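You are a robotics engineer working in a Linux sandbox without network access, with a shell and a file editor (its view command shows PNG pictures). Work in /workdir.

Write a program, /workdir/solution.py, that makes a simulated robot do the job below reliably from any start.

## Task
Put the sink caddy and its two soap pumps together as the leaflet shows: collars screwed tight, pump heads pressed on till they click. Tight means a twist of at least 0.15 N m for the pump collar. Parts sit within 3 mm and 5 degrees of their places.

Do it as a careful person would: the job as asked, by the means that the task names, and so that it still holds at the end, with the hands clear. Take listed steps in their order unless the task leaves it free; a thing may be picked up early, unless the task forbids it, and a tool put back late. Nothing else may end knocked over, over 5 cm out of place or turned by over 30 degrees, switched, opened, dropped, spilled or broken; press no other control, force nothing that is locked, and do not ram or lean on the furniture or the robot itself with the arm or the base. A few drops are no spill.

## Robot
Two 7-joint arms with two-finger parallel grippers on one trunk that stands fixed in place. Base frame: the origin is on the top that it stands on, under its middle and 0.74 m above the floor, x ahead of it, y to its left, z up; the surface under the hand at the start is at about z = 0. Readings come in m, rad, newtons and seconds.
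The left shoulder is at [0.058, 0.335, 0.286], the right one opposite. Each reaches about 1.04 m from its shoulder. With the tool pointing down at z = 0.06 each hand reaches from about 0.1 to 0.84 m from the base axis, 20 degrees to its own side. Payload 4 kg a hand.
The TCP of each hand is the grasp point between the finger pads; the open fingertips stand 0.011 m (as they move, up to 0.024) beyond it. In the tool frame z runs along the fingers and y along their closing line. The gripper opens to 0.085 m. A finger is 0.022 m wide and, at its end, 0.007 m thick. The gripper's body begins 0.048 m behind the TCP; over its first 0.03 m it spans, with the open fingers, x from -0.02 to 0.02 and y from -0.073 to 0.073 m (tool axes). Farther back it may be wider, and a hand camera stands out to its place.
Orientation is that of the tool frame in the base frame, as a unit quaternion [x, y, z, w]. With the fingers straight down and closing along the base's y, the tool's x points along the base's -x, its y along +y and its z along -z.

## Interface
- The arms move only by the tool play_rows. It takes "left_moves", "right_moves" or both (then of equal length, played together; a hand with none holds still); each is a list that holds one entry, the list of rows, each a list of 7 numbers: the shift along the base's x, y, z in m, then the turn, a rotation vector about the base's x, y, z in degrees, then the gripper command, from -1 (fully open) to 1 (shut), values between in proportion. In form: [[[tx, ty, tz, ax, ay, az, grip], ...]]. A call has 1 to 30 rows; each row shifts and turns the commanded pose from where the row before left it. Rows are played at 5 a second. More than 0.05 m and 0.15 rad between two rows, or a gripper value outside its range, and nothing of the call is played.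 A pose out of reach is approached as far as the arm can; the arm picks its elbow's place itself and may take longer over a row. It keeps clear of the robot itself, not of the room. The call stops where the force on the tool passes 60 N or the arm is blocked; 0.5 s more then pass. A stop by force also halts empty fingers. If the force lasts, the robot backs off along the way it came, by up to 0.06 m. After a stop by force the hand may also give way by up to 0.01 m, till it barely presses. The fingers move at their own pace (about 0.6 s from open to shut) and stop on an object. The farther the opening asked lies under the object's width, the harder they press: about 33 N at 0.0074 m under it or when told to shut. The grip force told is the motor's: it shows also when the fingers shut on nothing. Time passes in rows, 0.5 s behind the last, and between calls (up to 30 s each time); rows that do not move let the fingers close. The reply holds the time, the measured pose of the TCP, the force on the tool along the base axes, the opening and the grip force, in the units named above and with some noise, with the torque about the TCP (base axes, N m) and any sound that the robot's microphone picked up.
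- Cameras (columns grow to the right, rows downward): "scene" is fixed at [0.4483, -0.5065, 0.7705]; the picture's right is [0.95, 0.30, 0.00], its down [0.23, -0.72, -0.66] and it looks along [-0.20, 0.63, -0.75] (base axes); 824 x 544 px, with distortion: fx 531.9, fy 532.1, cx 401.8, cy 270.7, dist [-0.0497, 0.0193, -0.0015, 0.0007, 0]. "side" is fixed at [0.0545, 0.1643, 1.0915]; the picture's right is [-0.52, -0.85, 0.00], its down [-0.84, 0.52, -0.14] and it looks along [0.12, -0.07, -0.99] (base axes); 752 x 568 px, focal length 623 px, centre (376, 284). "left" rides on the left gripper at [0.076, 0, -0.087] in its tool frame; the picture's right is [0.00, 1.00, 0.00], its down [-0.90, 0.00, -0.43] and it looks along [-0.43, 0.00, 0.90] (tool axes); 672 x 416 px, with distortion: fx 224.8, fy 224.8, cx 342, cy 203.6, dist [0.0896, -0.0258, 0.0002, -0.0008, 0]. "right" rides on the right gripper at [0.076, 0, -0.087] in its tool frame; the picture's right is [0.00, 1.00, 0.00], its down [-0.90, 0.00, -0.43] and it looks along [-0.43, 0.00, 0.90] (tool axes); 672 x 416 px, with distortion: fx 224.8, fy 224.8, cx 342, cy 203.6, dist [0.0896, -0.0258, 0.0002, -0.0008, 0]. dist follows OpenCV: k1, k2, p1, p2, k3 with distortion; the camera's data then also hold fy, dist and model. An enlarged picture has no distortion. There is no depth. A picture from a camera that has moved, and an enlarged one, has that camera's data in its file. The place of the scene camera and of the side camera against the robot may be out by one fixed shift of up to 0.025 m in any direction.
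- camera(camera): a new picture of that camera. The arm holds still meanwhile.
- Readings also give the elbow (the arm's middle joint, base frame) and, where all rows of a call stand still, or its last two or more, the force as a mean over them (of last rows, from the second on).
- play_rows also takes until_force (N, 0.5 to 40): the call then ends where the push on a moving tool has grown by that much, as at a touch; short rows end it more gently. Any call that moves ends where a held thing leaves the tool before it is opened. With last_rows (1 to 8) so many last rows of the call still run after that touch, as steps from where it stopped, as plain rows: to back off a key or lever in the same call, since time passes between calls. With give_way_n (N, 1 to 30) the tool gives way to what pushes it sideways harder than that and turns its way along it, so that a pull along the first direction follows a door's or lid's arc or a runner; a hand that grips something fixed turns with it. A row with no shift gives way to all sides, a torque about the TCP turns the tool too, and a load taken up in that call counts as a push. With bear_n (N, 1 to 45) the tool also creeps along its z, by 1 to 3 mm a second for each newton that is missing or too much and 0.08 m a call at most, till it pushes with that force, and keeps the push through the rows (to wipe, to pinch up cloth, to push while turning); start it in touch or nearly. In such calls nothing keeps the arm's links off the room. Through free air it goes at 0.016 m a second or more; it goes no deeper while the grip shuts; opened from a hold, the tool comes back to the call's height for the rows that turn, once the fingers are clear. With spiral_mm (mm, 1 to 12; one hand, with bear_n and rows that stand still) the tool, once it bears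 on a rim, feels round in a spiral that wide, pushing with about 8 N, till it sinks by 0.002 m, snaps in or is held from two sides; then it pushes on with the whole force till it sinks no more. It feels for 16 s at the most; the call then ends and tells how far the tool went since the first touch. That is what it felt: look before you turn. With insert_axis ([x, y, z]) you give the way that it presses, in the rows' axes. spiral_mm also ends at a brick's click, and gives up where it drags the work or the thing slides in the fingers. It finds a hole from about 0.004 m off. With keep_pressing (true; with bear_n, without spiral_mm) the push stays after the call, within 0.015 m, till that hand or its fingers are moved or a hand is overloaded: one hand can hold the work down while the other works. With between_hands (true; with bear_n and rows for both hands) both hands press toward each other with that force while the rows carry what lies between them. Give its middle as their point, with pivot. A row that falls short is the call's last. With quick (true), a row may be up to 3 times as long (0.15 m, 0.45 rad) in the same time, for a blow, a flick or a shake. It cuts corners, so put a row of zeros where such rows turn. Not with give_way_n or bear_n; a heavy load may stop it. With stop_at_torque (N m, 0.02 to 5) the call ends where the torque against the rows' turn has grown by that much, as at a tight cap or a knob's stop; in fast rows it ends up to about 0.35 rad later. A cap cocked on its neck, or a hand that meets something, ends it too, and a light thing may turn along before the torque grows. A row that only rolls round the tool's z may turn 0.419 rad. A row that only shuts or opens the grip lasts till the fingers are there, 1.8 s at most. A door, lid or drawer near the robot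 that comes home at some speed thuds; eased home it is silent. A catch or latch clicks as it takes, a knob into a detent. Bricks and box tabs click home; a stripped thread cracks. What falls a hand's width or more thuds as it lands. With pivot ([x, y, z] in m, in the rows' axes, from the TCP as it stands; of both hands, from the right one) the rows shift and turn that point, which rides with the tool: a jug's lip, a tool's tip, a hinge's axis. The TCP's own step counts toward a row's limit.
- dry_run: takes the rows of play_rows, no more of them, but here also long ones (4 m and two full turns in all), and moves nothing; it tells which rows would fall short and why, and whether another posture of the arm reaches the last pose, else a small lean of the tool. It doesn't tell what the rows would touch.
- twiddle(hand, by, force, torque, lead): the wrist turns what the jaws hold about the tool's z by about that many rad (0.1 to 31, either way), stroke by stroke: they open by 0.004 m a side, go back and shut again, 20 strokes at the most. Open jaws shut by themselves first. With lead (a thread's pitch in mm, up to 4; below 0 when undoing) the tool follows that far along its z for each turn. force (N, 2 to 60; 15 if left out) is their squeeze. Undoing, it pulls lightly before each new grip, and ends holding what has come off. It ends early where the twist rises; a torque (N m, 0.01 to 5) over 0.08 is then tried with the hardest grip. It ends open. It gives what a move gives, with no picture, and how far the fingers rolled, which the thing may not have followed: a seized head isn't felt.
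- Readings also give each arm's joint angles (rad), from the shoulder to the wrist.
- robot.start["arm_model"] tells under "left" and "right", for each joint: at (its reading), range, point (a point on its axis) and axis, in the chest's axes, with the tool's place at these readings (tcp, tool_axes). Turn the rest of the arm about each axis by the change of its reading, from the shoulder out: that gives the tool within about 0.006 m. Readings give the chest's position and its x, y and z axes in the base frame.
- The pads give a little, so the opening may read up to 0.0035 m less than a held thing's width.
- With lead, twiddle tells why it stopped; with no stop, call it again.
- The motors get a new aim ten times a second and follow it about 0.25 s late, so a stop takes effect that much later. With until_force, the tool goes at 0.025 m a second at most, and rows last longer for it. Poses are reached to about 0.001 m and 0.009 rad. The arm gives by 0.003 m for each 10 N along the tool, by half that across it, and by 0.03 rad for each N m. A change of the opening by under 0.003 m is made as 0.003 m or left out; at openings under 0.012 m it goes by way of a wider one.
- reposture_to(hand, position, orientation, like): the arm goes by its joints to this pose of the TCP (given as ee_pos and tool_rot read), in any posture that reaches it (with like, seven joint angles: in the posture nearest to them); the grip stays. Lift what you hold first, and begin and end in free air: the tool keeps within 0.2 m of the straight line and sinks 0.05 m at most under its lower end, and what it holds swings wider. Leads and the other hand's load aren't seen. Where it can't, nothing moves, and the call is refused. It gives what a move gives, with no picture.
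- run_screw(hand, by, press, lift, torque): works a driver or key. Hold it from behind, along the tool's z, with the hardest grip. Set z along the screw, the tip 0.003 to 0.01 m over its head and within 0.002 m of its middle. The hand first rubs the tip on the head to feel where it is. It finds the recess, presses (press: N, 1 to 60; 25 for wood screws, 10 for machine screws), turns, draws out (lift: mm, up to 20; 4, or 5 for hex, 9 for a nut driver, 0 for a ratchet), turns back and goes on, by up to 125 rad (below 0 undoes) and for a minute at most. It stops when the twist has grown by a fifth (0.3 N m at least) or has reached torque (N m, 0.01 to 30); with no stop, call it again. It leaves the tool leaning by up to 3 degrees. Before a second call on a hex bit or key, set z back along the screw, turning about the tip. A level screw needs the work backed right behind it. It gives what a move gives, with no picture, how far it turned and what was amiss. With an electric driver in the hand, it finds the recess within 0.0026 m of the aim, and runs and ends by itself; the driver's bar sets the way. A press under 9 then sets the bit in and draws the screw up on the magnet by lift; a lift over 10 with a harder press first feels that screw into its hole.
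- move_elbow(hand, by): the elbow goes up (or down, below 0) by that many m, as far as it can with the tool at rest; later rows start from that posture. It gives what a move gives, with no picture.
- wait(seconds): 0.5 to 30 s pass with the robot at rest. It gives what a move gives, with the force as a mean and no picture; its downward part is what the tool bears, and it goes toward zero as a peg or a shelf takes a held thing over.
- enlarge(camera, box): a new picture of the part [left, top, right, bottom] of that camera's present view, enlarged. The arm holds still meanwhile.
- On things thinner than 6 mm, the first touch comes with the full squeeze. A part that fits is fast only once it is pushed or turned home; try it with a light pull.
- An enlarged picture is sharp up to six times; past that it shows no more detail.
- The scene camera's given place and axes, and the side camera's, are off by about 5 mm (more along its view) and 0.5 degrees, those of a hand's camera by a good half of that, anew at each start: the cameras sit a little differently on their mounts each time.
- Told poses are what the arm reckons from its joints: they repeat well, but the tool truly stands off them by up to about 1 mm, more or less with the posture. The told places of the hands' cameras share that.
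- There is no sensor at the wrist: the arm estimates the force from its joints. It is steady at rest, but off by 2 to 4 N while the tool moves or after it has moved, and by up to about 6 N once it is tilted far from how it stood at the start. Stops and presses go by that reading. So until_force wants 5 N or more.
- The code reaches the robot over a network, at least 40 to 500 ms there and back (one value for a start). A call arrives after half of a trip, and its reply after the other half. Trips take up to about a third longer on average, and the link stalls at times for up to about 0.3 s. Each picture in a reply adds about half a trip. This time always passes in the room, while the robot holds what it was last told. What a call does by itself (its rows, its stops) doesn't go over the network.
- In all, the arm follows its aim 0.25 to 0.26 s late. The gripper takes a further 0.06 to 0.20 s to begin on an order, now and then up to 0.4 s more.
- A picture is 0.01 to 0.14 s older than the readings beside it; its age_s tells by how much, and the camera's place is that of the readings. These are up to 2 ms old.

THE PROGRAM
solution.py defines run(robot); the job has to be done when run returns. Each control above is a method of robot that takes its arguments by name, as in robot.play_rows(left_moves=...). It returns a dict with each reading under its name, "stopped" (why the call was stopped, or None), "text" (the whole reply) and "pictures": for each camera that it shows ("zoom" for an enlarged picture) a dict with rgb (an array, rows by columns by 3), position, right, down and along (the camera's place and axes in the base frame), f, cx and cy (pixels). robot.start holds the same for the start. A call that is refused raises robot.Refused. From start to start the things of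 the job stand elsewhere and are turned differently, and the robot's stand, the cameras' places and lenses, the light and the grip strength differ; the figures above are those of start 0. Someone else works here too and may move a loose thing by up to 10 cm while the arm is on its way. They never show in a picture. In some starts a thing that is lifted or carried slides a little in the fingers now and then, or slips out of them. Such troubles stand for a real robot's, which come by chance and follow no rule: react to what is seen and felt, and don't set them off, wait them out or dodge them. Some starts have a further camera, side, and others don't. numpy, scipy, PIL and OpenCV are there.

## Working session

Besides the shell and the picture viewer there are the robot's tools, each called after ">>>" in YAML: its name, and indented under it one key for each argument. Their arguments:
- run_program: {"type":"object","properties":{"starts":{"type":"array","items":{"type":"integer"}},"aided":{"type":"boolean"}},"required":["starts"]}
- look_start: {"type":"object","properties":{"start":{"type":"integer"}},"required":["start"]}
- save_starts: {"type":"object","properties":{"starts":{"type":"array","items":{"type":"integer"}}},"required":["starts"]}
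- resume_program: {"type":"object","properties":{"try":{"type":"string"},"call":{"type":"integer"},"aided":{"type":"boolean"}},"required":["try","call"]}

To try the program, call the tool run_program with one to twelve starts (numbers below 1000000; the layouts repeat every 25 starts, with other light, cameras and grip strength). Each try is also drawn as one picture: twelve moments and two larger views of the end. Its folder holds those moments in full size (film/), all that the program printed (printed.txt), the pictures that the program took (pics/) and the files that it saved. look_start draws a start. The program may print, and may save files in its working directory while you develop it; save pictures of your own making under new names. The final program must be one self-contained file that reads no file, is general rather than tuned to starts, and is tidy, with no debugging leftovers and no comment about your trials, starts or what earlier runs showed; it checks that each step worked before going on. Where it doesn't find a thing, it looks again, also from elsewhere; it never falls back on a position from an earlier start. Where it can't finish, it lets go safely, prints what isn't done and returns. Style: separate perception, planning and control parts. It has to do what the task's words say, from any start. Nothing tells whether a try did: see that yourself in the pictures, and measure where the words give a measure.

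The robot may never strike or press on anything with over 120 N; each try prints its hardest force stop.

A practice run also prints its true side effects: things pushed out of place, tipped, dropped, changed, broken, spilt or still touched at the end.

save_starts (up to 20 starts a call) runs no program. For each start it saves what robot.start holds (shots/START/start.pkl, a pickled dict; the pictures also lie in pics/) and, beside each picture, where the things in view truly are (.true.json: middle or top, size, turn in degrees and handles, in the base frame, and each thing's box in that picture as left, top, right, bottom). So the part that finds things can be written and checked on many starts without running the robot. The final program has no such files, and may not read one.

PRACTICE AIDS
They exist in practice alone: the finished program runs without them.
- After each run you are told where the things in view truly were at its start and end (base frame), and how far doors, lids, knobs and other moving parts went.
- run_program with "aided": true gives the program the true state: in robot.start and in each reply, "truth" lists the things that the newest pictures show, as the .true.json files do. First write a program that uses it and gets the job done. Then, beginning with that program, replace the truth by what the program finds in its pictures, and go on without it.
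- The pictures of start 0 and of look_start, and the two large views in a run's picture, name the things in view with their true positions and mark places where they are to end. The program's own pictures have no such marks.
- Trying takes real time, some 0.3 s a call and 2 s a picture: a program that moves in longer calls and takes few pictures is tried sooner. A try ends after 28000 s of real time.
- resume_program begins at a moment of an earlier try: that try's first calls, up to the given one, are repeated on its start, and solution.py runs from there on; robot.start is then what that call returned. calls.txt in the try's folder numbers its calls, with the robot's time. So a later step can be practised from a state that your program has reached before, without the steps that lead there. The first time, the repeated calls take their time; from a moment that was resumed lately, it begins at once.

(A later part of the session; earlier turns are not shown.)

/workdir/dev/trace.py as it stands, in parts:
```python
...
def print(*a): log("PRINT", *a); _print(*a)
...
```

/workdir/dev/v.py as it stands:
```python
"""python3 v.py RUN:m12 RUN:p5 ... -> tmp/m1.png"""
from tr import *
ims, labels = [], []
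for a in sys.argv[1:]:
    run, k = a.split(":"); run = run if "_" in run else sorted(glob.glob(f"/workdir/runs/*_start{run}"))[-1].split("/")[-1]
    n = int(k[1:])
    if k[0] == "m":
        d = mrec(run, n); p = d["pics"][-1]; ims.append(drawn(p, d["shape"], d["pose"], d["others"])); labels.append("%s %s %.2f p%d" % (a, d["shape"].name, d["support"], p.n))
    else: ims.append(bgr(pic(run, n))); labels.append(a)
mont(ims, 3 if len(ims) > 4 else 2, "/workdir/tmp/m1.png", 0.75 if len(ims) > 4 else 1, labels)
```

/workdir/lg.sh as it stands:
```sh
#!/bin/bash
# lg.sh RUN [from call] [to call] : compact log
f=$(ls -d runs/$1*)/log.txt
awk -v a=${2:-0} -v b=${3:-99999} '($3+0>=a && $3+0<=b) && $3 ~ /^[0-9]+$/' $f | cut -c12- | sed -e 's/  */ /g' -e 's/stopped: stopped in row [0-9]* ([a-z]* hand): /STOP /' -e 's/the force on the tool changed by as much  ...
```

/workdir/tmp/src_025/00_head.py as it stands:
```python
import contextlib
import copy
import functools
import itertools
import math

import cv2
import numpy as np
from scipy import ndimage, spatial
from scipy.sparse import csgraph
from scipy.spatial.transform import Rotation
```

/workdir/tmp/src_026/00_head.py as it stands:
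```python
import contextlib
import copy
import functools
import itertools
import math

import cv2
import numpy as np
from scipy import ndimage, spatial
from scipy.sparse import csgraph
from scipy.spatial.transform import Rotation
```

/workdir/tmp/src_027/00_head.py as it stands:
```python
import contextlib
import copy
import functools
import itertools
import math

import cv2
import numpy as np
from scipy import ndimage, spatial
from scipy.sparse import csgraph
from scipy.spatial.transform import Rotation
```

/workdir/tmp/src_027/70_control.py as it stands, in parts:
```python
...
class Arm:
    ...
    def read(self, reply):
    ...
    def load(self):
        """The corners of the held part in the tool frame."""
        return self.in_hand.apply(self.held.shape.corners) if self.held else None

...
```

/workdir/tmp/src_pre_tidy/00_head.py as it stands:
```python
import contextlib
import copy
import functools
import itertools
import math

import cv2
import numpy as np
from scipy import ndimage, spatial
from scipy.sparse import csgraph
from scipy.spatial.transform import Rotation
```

```bash
cd /workdir && W=150 ./lg.sh 027_start106 1176 1236 | grep -v "bear_out\|scan" | cut -c1-150; python3 - <<'EOF'
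import pickle
for c in ("scene","left","right"):
    for t in pickle.load(open(f"runs/027_start106/rec/end_{c}.pkl","rb")):
        if "pump" in t["name"] or "bottle" in t["name"]: print(c, t["name"], t["centre"], t.get("tilt"), t.get("turn"), t.get("size"))
EOF
cd dev; python3 v.py 106:m620 106:m618 106:m615 106:m614
```

```text
1178 1679 TRUTH pump head [ 0.406 -0.445 0.012] 180
1179 1681 SHUT right play_rows 0.038 0.0 [ 0.4074 -0.5332 0.196 ] [ 0.4074 -0.5332 0.196 ] [-1.1, -0.8, 2.2] t: 1681.4
1179 1681 PRINT Setback: the head slipped out of the right hand.
1198 1701 carved 87 (array([1., 0., 0.]), np.float64(0.6800000000000002))
1198 1701 STEP head for the amber bottle rss 426 MB
1199 1714 dock get head right [ 0.02 -0.5 0. ] tilt -30 cost 2.9
1203 1721 m614 measure head sup ['0.83'] change 0.3 -0.7 -0.5 0.0 -0.1 1.1 err 0.8 0.5 -0.5 yaw 0.1 tilt 0.1/0
1206 1724 m615 measure head sup ['0.83', '0.82'] change 0.6 0.1 1.1 -0.0 0.1 -0.5 err 0.2 0.4 0.6 yaw -0.4 tilt 0.1/0
1211 1731 grip head 0.0256
1213 1734 dock put head right [ 0.4074 -0.5329 0.1485] tilt -30 cost 1.7
1219 1745 m616 measure plunger sup ['0.58'] change -0.2 0.2 -0.2 0.0 -0.1 -0.0 err 0.8 0.2 -0.0 yaw 0.0 tilt 0.1/0
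1222 1748 m617 measure plunger sup ['0.57', '0.75'] change 0.1 -0.1 -0.1 0.0 -0.1 -0.0 err 0.6 0.2 -0.1 yaw 0.0 tilt 0.0/0
1223 1748 m618 measure_held head sup ['0.47'] change 0.0 -0.1 0.3 0.0 0.1 -0.0 err 0.5 -0.0 0.5 yaw -0.1 tilt 0.3/0
1223 1748 m619 measure_held head sup ['0.69'] change -1.4 -0.1 1.9 0.0 -0.1 0.2 err -0.1 1.9 -0.2 yaw -0.4 tilt 0.5/0
1227 1755 STOP touch {'until_force': 6.0} [ 0.4112 -0.5424 0.1878] F [-1.2, 1.3, 0.8]
1227 1755 lower (0.02, 0.0) {'step': 0.002} left 8.1
1228 1758 STOP touch {'until_force': 12} [ 0.4115 -0.5428 0.1852] F [-1.5, 0.2, 4.4]
1229 1762 HEARD ['heard: snap']
1229 1762 STOP touch {'until_force': 18} [ 0.4125 -0.5434 0.1799] F [-1.7, 1.5, 3.9]
1234 1767 m620 measure head sup ['0.62'] change 0.3 3.1 1.3 0.1 -0.5 -0.5 err 0.5 0.7 3.5 yaw -1.5 tilt 0.5/5
1235 1769 confirm head for the amber bottle [0.2749 3.0637 1.3313] yaw -0.5
1235 1769 STEP cup rss 426 MB
1236 1771 dock get cup right [ 0.3144 -0.359 0.0003] tilt -0 cost 2.1
scene amber soap bottle [0.408, -0.533, 0.06] 0 None [0.052, 0.052, 0.104]
scene pump barrel [0.408, -0.534, 0.071] 0 None [0.025, 0.025, 0.107]
scene pump spring [0.257, -0.545, 0.095] 0 None [0.012, 0.012, 0.026]
scene pump plunger [0.258, -0.546, 0.135] 0 None [0.012, 0.012, 0.054]
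scene green soap bottle [0.257, -0.546, 0.06] 0 None [0.052, 0.052, 0.104]
scene pump barrel [0.257, -0.545, 0.072] 0 None [0.025, 0.025, 0.107]
scene pump spring [0.407, -0.534, 0.095] 0 None [0.012, 0.012, 0.026]
scene pump plunger [0.408, -0.532, 0.135] 4 None [0.012, 0.012, 0.054]
scene pump collar [0.408, -0.533, 0.114] 0 None [0.033, 0.033, 0.03]
scene pump head [0.406, -0.517, 0.16] 5 None [0.026, 0.053, 0.024]
scene pump head [0.406, -0.445, 0.012] 180 None [0.026, 0.053, 0.024]
left amber soap bottle [0.408, -0.533, 0.06] 0 None [0.052, 0.052, 0.104]
left pump barrel [0.408, -0.534, 0.071] 0 None [0.025, 0.025, 0.107]
left pump spring [0.257, -0.545, 0.095] 0 None [0.012, 0.012, 0.026]
left pump plunger [0.258, -0.546, 0.135] 0 None [0.012, 0.012, 0.054]
left green soap bottle [0.257, -0.546, 0.06] 0 None [0.052, 0.052, 0.104]
left pump barrel [0.257, -0.545, 0.072] 0 None [0.025, 0.025, 0.107]
left pump spring [0.407, -0.534, 0.095] 0 None [0.012, 0.012, 0.026]
left pump plunger [0.408, -0.532, 0.135] 4 None [0.012, 0.012, 0.054]
left pump collar [0.408, -0.533, 0.114] 0 None [0.033, 0.033, 0.03]
left pump head [0.406, -0.517, 0.16] 5 None [0.026, 0.053, 0.024]
left pump head [0.406, -0.445, 0.012] 180 None [0.026, 0.053, 0.024]
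right amber soap bottle [0.408, -0.533, 0.06] 0 None [0.052, 0.052, 0.104]
right pump barrel [0.408, -0.534, 0.071] 0 None [0.025, 0.025, 0.107]
right pump spring [0.257, -0.545, 0.095] 0 None [0.012, 0.012, 0.026]
right pump plunger [0.258, -0.546, 0.135] 0 None [0.012, 0.012, 0.054]
right green soap bottle [0.257, -0.546, 0.06] 0 None [0.052, 0.052, 0.104]
right pump barrel [0.257, -0.545, 0.072] 0 None [0.025, 0.025, 0.107]
right pump spring [0.407, -0.534, 0.095] 0 None [0.012, 0.012, 0.026]
right pump plunger [0.408, -0.532, 0.135] 4 None [0.012, 0.012, 0.054]
right pump collar [0.408, -0.533, 0.114] 0 None [0.033, 0.033, 0.03]
right pump head [0.406, -0.517, 0.16] 5 None [0.026, 0.053, 0.024]
right pump head [0.406, -0.445, 0.012] 180 None [0.026, 0.053, 0.024]
```

View /workdir/tmp/m1.png

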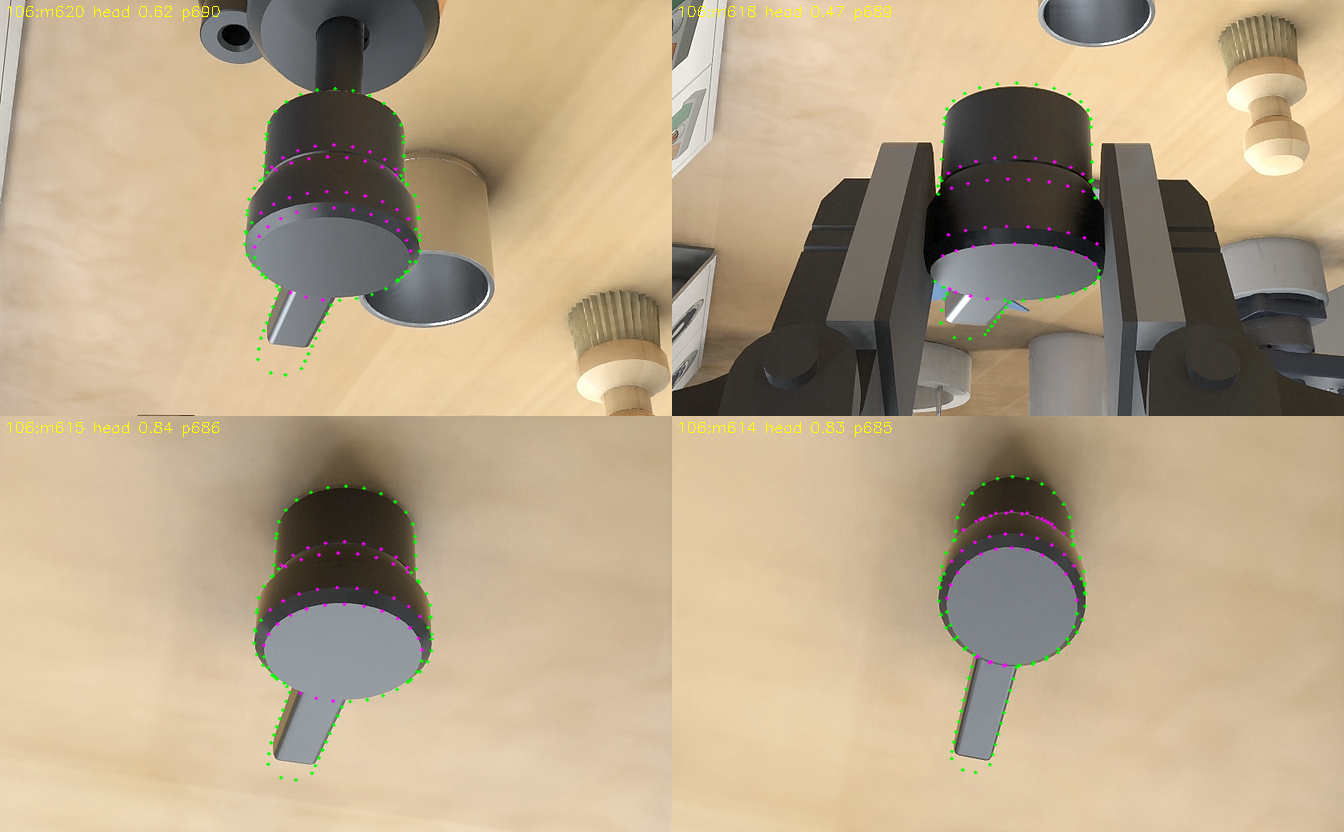

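```bash
cd /workdir && cat > dev/t_end.py <<'EOF'
import pickle, glob, sys, numpy as np, re
for d in sorted(glob.glob("/workdir/runs/" + sys.argv[1])):
    try: T = pickle.load(open(d + "/rec/end_scene.pkl", "rb"))
    except Exception: continue
    out = []
    for b in (t for t in T if "soap bottle" in t["name"]):
        near = lambda n, r: [t for t in T if t["name"] == n and np.hypot(*np.subtract(t["centre"], b["centre"])[:2]) < r and t["centre"][2] > 0.06]
        h, p = near("pump head", 0.025), near("pump plunger", 0.01)
        if h: out.append("head tilt %s r %.1f z %.3f plunger %s" % (h[0].get("tilt"), 1000 * np.hypot(*np.subtract(h[0]["centre"], b["centre"])[:2]), h[0]["centre"][2], p and p[0].get("tilt")))
    log = open(d + "/log.txt").read()
    print(d.split("/")[-1], " | ".join(out), "| put tilts", re.findall(r"dock put head \w+ \[[^\]]* 0\.14\d*\s*\] tilt (-?\d+)", log))
EOF
python3 dev/t_end.py "02[4-7]_*"
```

```text
024_start0 head tilt 1 r 13.3 z 0.161 plunger 0 | head tilt 1 r 13.6 z 0.161 plunger 0 | put tilts ['15', '0']
024_start26 head tilt 0 r 14.0 z 0.161 plunger 0 | head tilt 1 r 13.0 z 0.161 plunger 0 | put tilts ['-0', '0']
024_start27 head tilt 1 r 13.9 z 0.161 plunger 0 | head tilt 2 r 13.0 z 0.161 plunger 0 | put tilts ['0', '-0', '0']
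024_start28 head tilt 1 r 14.2 z 0.161 plunger 0 | head tilt 1 r 14.2 z 0.161 plunger 0 | put tilts ['-0', '-15']
024_start29 head tilt 1 r 13.6 z 0.161 plunger 0 | put tilts ['-15']
024_start30 head tilt 1 r 15.0 z 0.161 plunger 0 | head tilt 1 r 13.6 z 0.161 plunger 0 | put tilts ['0', '15']
024_start31 head tilt 1 r 14.0 z 0.161 plunger 0 | head tilt 1 r 13.0 z 0.162 plunger 0 | put tilts ['-0', '-30']
024_start32 head tilt 0 r 14.0 z 0.161 plunger 1 | head tilt 1 r 14.0 z 0.161 plunger 0 | put tilts ['0', '-30']
024_start33 head tilt 1 r 13.0 z 0.161 plunger 0 | head tilt 1 r 15.0 z 0.161 plunger 0 | put tilts ['0', '15', '15']
024_start34 head tilt 1 r 13.6 z 0.161 plunger 0 | head tilt 1 r 13.9 z 0.161 plunger 0 | put tilts ['15', '-30']
024_start35 head tilt 0 r 13.3 z 0.161 plunger 0 | head tilt 0 r 13.6 z 0.161 plunger 1 | put tilts ['-0', '0']
024_start36 head tilt 1 r 13.9 z 0.161 plunger 0 | head tilt 1 r 14.4 z 0.161 plunger 0 | put tilts ['0', '15']
025_start50  | put tilts []
025_start51  | put tilts []
025_start52  | put tilts ['0', '-15', '-15']
025_start53 head tilt 1 r 14.2 z 0.161 plunger 0 | put tilts ['0']
025_start54  | put tilts []
025_start55 head tilt 1 r 14.2 z 0.163 plunger 0 | put tilts ['-15', '-0', '0']
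025_start56 head tilt 1 r 14.1 z 0.161 plunger 1 | put tilts ['0']
025_start57  | put tilts []
025_start58 head tilt 1 r 14.0 z 0.161 plunger 0 | put tilts ['-0', '15']
025_start59 head tilt 1 r 14.9 z 0.161 plunger 0 | head tilt 1 r 14.6 z 0.161 plunger 0 | put tilts ['-0', '-15', '0']
025_start60 head tilt 1 r 14.3 z 0.161 plunger 1 | put tilts ['-0', '-0']
025_start61 head tilt 1 r 14.0 z 0.161 plunger 1 | put tilts ['0', '-15']
026_start75 head tilt 1 r 14.3 z 0.161 plunger 0 | head tilt 1 r 13.3 z 0.161 plunger 1 | put tilts ['-15', '0']
026_start76  | put tilts []
026_start78  | put tilts []
026_start79 head tilt 1 r 13.6 z 0.161 plunger 0 | head tilt 1 r 13.6 z 0.161 plunger 0 | put tilts ['15', '-0', '-0']
026_start80 head tilt 1 r 14.2 z 0.161 plunger 0 | head tilt 2 r 13.6 z 0.161 plunger 0 | put tilts ['0', '15', '-0', '15']
026_start81 head tilt 2 r 13.0 z 0.161 plunger 0 | head tilt 1 r 14.0 z 0.161 plunger 1 | put tilts ['45', '-15']
026_start82 head tilt 0 r 13.9 z 0.161 plunger 0 | put tilts ['0']
026_start83 head tilt 1 r 14.0 z 0.161 plunger 0 | put tilts ['-0', '15']
026_start84 head tilt 0 r 13.6 z 0.161 plunger 0 | head tilt 1 r 13.6 z 0.161 plunger 0 | put tilts ['0', '-15']
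026_start85 head tilt 1 r 14.1 z 0.161 plunger 0 | head tilt 2 r 14.1 z 0.161 plunger 0 | put tilts ['-15', '-0']
026_start86  | put tilts []
027_start100 head tilt 1 r 13.6 z 0.161 plunger 0 | put tilts ['0']
027_start101 head tilt 1 r 14.6 z 0.161 plunger 0 | head tilt 1 r 14.6 z 0.161 plunger 0 | put tilts ['0', '-15']
027_start102  | put tilts []
027_start103 head tilt 1 r 13.5 z 0.161 plunger 0 | put tilts ['0']
027_start104  | put tilts []
027_start105 head tilt 3 r 14.8 z 0.161 plunger 1 | put tilts ['0', '15']
027_start106 head tilt 5 r 16.1 z 0.160 plunger 4 | put tilts ['0', '-30']
027_start107 head tilt 1 r 13.5 z 0.161 plunger [] | head tilt 1 r 13.5 z 0.161 plunger 1 | put tilts ['0', '-30']
```

```bash
cd /workdir && sed -n 1,85p src/62_leaflet.py; for r in runs/02[4-7]_*; do grep -h "confirm head" $r/log.txt | sed "s/.*confirm head for the//" ; done | awk '{print}' | python3 -c "
import sys,re,numpy as np
v=[[float(x) for x in re.findall(r'-?\d+\.?\d*',l)] for l in sys.stdin]
v=np.array([x for x in v if len(x)==4]); r=np.hypot(v[:,0],v[:,1]); print(len(v), np.sort(r).round(1), np.sort(v[:,2]).round(1), np.sort(v[:,3]))"
```

```text
# ======================================================================================
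# Planning: the leaflet and where to build it
# ======================================================================================

def kit():
    """All that belongs to the job, the larger things first; where any of it is, is not known yet."""
    stand = Part(STAND)
    riders = [Part(shape, carrier=stand) for shape, _ in STAND_SEATS]
    for rider, (_, seat) in zip(riders, STAND_SEATS):
        rider.pose = seat
    loose = (AMBER_BOTTLE, GREEN_BOTTLE, BRUSH, CUP, HEAD, HEAD, COLLAR, COLLAR, SPRING, SPRING)
    return [Part(CADDY), stand, *riders, *map(Part, loose)]


class Step:
    """A part that goes `depth` down into or over the top of its `guide`, an earlier step's part, `along` the
    guide's length. Once let go, or screwed down, it `sinks` some more."""

    def __init__(self, shape, guide=None, depth=0.0, along=0.0, sinks=0.0):
        self.shape, self.guide, self.depth, self.along, self.sinks = shape, guide, depth, along, sinks
        self.part, self.done = None, False

    @property
    def below(self):
        """The steps that this one stands on, from the caddy up."""
        return [*self.guide.below, self.guide] if self.guide else []

    @property
    def name(self):
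        bottle = [step.shape.name for step in self.below if step.along]
        return " for the ".join([self.shape.name, *bottle])

    @property
    def seat(self):
        """The pose at which the part is let go. The spouts point to the caddy's front."""
        guide, yaw = self.guide.part, self.below[0].part.pose.yaw
        if self.shape is HEAD:
            yaw += wrap(self.below[1].part.pose.yaw - yaw, math.pi / 2) / 2 - math.pi / 2
        return upright(guide.pose.apply([self.along, 0, guide.shape.height]) - UP * self.depth, yaw)

    @property
    def berth(self):
        return Berth(self.shape, self.seat, self.depth + 0.008)

    @property
    def carrier(self):
        return self.below[1].part if self.shape is COLLAR else self.guide.part

    @property
    def home(self):
        """The pose at which the part ends."""
        return self.seat.raised(-self.sinks)

    def holds(self, part):
        """Whether a part sits in the seat, though it may still have to be screwed or pressed down."""
        offset = part.middle - self.home.apply(self.shape.middle)
        proud = 0.016 if self.shape in (COLLAR, HEAD) else 0.004
        return math.hypot(*offset[:2]) < 0.006 and offset[2] < proud and part.pose.lean < 0.3

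    @property
    def is_home(self):
        askew = self.shape is HEAD and abs(wrap(self.part.pose.yaw - self.home.yaw)) > math.radians(2.5)
        return self.part.middle[2] - self.home.apply(self.shape.middle)[2] < 0.004 and not askew


def leaflet(caddy):
    """The steps in the leaflet's order: amber on the left, green on the right, seen from the front."""
    base = Step(CADDY)
    base.part = caddy
    bottles = [Step(AMBER_BOTTLE, base, 0.028, along=-POCKET), Step(GREEN_BOTTLE, base, 0.028, along=POCKET)]
    barrels = [Step(BARREL, bottle, 0.094) for bottle in bottles]
    springs = [Step(SPRING, barrel, 0.011, sinks=0.032) for barrel in barrels]
    plungers = [Step(PLUNGER, barrel, 0.017) for barrel in barrels]
    collars = [Step(COLLAR, plunger, 0.053, sinks=0.01) for plunger in plungers]
    heads = [Step(HEAD, plunger, 0.014) for plunger in plungers]
    cup = Step(CUP, base, 0.014, sinks=0.014)
    return [*bottles, *barrels, *springs, *plungers, *collars, *heads, cup, Step(BRUSH, cup, 0.046)]


class Site:
    """Judges places for the caddy by how well the arms could do every step there."""

    GOOD = 3.0
56 [0.  0.2 0.3 0.3 0.4 0.4 0.4 0.4 0.5 0.5 0.5 0.5 0.5 0.5 0.5 0.5 0.6 0.6
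 0.6 0.6 0.6 0.6 0.7 0.7 0.7 0.7 0.7 0.7 0.7 0.8 0.8 0.8 0.8 0.9 0.9 0.9
 0.9 0.9 0.9 1.  1.  1.  1.  1.1 1.1 1.2 1.2 1.2 1.2 1.2 1.3 1.5 1.6 1.6
 1.6 3.1] [-1.  -0.7 -0.6 -0.3 -0.1  0.   0.   0.1  0.1  0.1  0.2  0.3  0.3  0.4
  0.4  0.4  0.4  0.5  0.5  0.5  0.5  0.5  0.5  0.6  0.6  0.6  0.6  0.6
  0.7  0.7  0.7  0.8  0.8  0.8  0.8  0.8  0.9  0.9  0.9  0.9  0.9  0.9
  1.   1.   1.1  1.1  1.1  1.3  1.3  1.3  1.3  1.4  1.4  1.4  1.6  1.7] [-1.5 -1.2 -1.  -0.9 -0.8 -0.8 -0.7 -0.7 -0.5 -0.5 -0.5 -0.5 -0.4 -0.4
 -0.4 -0.4 -0.3 -0.3 -0.3 -0.3 -0.2 -0.2 -0.2 -0.2 -0.1 -0.1 -0.1  0.
  0.   0.   0.1  0.1  0.1  0.1  0.2  0.2  0.2  0.2  0.2  0.3  0.3  0.4
  0.4  0.4  0.4  0.4  0.4  0.5  0.5  0.6  0.7  0.8  0.9  2.8  5.  10. ]
```

```bash
cd /workdir && for n in 025_start53 025_start55 025_start56 025_start59 026_start80 026_start81 027_start105 027_start106; do W=170 ./lg.sh $n 2>/dev/null | grep -v "bear_out\|scan\|route" | grep -B5 -A5 -E "grip head 0.05" | grep -E "dock|grip|measure head|Setback|STOP" | cut -c1-150 | sed "s/^/${n:0:3}_${n:9} /"; echo; done
```

```text
025_53  229 306 grip spring 0.0120
025_53  231 309 dock put spring left [-0.07 -0.23 0. ] tilt 30 cost 0.8
025_53  239 322 dock get head left [ 0.22 -0.0561 -0.0003] tilt 15 cost 2.8
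025_53  243 335 m111 measure head sup ['0.79'] change 2.9 -1.2 -0.4 0.0 -0.0 -3.2 err -1.8 0.3 -0.7 yaw -0.9 tilt 0.0/0
025_53  246 338 m112 measure head sup ['0.70', '0.77'] change -0.2 0.2 -1.7 -0.0 0.0 -0.3 err -1.9 0.1 -2.4 yaw -1.2 tilt 0.0/0
025_53  251 345 grip head 0.0528
025_53  253 348 dock put head left [0.32 0.07 0. ] tilt 15 cost 1.5
025_53  254 350 STOP the held thing left the tool; the commanded pose is now the {} [0.2567 0.0471 0.2166] F [1.1, 2.7, 3.2]
025_53  254 350 PRINT Setback: the head slipped out of the left hand.
025_53  871 1365 STOP touch {'until_force': 6.0} [ 0.1747 -0.1189 0.0279] F [0.5, 0.9, 3.6]
025_53  875 1372 dock get head left [ 0.1615 -0.1181 0.0109] tilt 38 cost 3.5
025_53  878 1382 m382 measure head sup ['0.58'] change -0.5 0.3 -0.2 1.6 0.2 0.4 true tilt 82 centre err [ 7.3883 -8.1192 3.1992]
025_53  881 1386 m383 measure head sup ['0.62', '0.67'] change -0.1 -0.3 -0.7 4.3 -0.5 0.6 true tilt 82 centre err [ 7.5022 -8.4335 2.5004]
025_53  886 1394 grip head 0.0533
025_53  888 1396 dock put head left [ 0.23 -0.02 0. ] tilt -45 cost 2.6
025_53  894 1413 STOP touch {'until_force': 6.0} [ 0.2452 -0.0241 0.028 ] F [2.4, 0.2, 3.8]
025_53  898 1419 dock get head right [ 0.23 -0.02 0. ] tilt 0 cost 0.7

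025_55  829 1359 STOP touch {'until_force': 6.0} [0.0421 0.1672 0.0235] F [0.0, 0.5, 2.3]
025_55  833 1371 dock get head left [0.0313 0.1634 0.0109] tilt -38 cost 4.4
025_55  843 1404 m303 measure head sup ['0.80'] change -1.2 -1.1 -0.9 -2.6 -0.7 -0.8 true tilt 82 centre err [ 4.842 -12.643 2.5075]
025_55  846 1406 m304 measure head sup ['0.77', '0.83'] change -0.0 -0.0 0.0 0.6 -0.2 0.2 true tilt 82 centre err [ 4.863 -12.6213 2.5224]
025_55  851 1415 grip head 0.0528
025_55  853 1417 dock put head left [ 0.23 -0.05 0. ] tilt 45 cost 3.3
025_55  860 1430 STOP touch {'until_force': 6.0} [ 0.2454 -0.0462 0.0283] F [-0.3, 0.4, 1.0]
025_55  864 1436 dock get head right [ 0.23 -0.05 0. ] tilt 0 cost 1.2

025_56  605 1024 dock get head right [ 0.206 -0.4422 -0.0002] tilt -30 cost 5.0
025_56  609 1032 m175 measure head sup ['0.75'] change -0.0 0.3 0.0 -0.0 -0.1 -2.4 err 0.0 0.2 -0.2 yaw -1.3 tilt 0.0/0
025_56  612 1035 m176 measure head sup ['0.76', '0.72'] change 0.1 -0.1 0.3 -0.1 -0.0 -0.2 err 0.1 0.1 0.1 yaw -1.6 tilt 0.1/0
025_56  617 1043 grip head 0.0524
025_56  619 1046 dock put head right [ 0.08 -0.56 0. ] tilt -30 cost 1.2

025_59  765 1329 STOP touch {'until_force': 6.0} [ 0.2658 -0.281 0.0297] F [-2.0, -0.9, 1.7]
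025_59  769 1340 dock get head right [ 0.2515 -0.2819 0.0109] tilt -38 cost 3.7
025_59  772 1345 m275 measure head sup ['0.78'] change -0.8 0.6 -0.7 -2.2 -0.4 0.9 true tilt 82 centre err [ 7.826 10.9258 2.7416]
025_59  775 1349 m276 measure head sup ['0.74', '0.74'] change 0.1 -0.0 0.1 0.4 -0.2 -0.0 true tilt 82 centre err [ 7.8531 10.8604 2.8748]
025_59  780 1358 grip head 0.0528
025_59  782 1360 dock put head right [ 0.32 -0.23 0. ] tilt 45 cost 2.6
025_59  788 1375 STOP touch {'until_force': 6.0} [ 0.3352 -0.2253 0.0287] F [-3.2, 1.5, 1.0]

026_80  966 1662 dock get head right [0.1398 0.3181 0.0104] tilt -38 cost 4.0
026_80  969 1673 m369 measure head sup ['0.79'] change -2.8 -0.8 -0.6 -1.1 -0.7 1.2 true tilt 83 centre err [8.9168 8.7169 2.2253]
026_80  972 1676 m370 measure head sup ['0.79', '0.64'] change 0.1 0.0 0.1 0.1 0.0 0.1 true tilt 83 centre err [9.0206 8.6508 2.3653]
026_80  977 1685 grip head 0.0528
026_80  979 1688 dock put head right [0.05 0.16 0. ] tilt 45 cost 1.7
026_80  980 1689 STOP the held thing left the tool; the commanded pose is now the {} [0.1536 0.2812 0.1664] F [-2.6, 0.0, -0.5]

026_81  871 1311 STOP touch {'until_force': 6.0} [ 0.3033 -0.7962 0.0288] F [2.9, -0.5, 2.3]
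026_81  875 1319 dock get head right [ 0.3013 -0.7966 0.0109] tilt 53 cost 3.6
026_81  879 1334 m377 measure head sup ['0.67'] change 0.6 0.1 -0.4 -3.6 -0.2 -0.1 true tilt 82 centre err [ 4.4639 -13.3042 3.0568]
026_81  882 1337 m378 measure head sup ['0.50', '0.75'] change -0.2 -0.3 -0.7 -1.6 -0.4 0.4 true tilt 82 centre err [ 4.5472 -12.9705 2.3926]
026_81  887 1345 grip head 0.0529
026_81  889 1348 dock put head right [ 0.32 -0.8 0. ] tilt -30 cost 1.5
026_81  895 1366 STOP touch {'until_force': 6.0} [ 0.331 -0.8112 0.0312] F [0.3, 0.7, 0.6]
026_81  899 1372 dock get head right [ 0.32 -0.8 0. ] tilt -15 cost 0.7


027_106  636 927 dock get head right [ 0.2064 -0.4414 -0.0004] tilt -30 cost 4.5
027_106  641 936 m261 measure head sup ['0.79'] change 0.7 -0.5 0.2 -0.1 -0.0 -2.7 err -0.5 0.5 -0.2 yaw -1.2 tilt 0.1/0
027_106  644 939 m262 measure head sup ['0.79', '0.67'] change -0.1 0.0 -0.2 0.0 0.0 -0.1 err -0.6 0.6 -0.5 yaw -1.3 tilt 0.1/0
027_106  649 947 grip head 0.0524
027_106  651 950 dock put head right [ 0.02 -0.5 0. ] tilt -30 cost 1.6
027_106  657 961 STOP touch {'until_force': 6.0} [ 0.0318 -0.5068 0.0295] F [-2.4, 0.5, -0.2]
```

```bash
cd /workdir; ls; wc -l src/*.py; cat mk.sh
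```

```text
camlib.py
dev
devlib.py
devlib2.py
e1.py
e2.py
e3.py
e4.py
e5.py
e6.py
e7.py
kin.py
lay.py
lg.sh
lq.sh
mk.sh
mont.py
pics
runs
shots
solution.py
src
start0
tmp
    13 src/00_head.py
   166 src/10_geometry.py
   271 src/20_shapes.py
   108 src/30_world.py
   243 src/40_pictures.py
   282 src/45_matching.py
   176 src/47_search.py
   224 src/50_eyes.py
   486 src/60_planning.py
   176 src/62_leaflet.py
    63 src/65_views.py
   158 src/70_control.py
   289 src/73_handling.py
   275 src/75_job.py
  2930 total
#!/bin/bash
cat src/00_head.py dev/log.py src/[1-7]*.py dev/truth.py "$@" > solution.py
```

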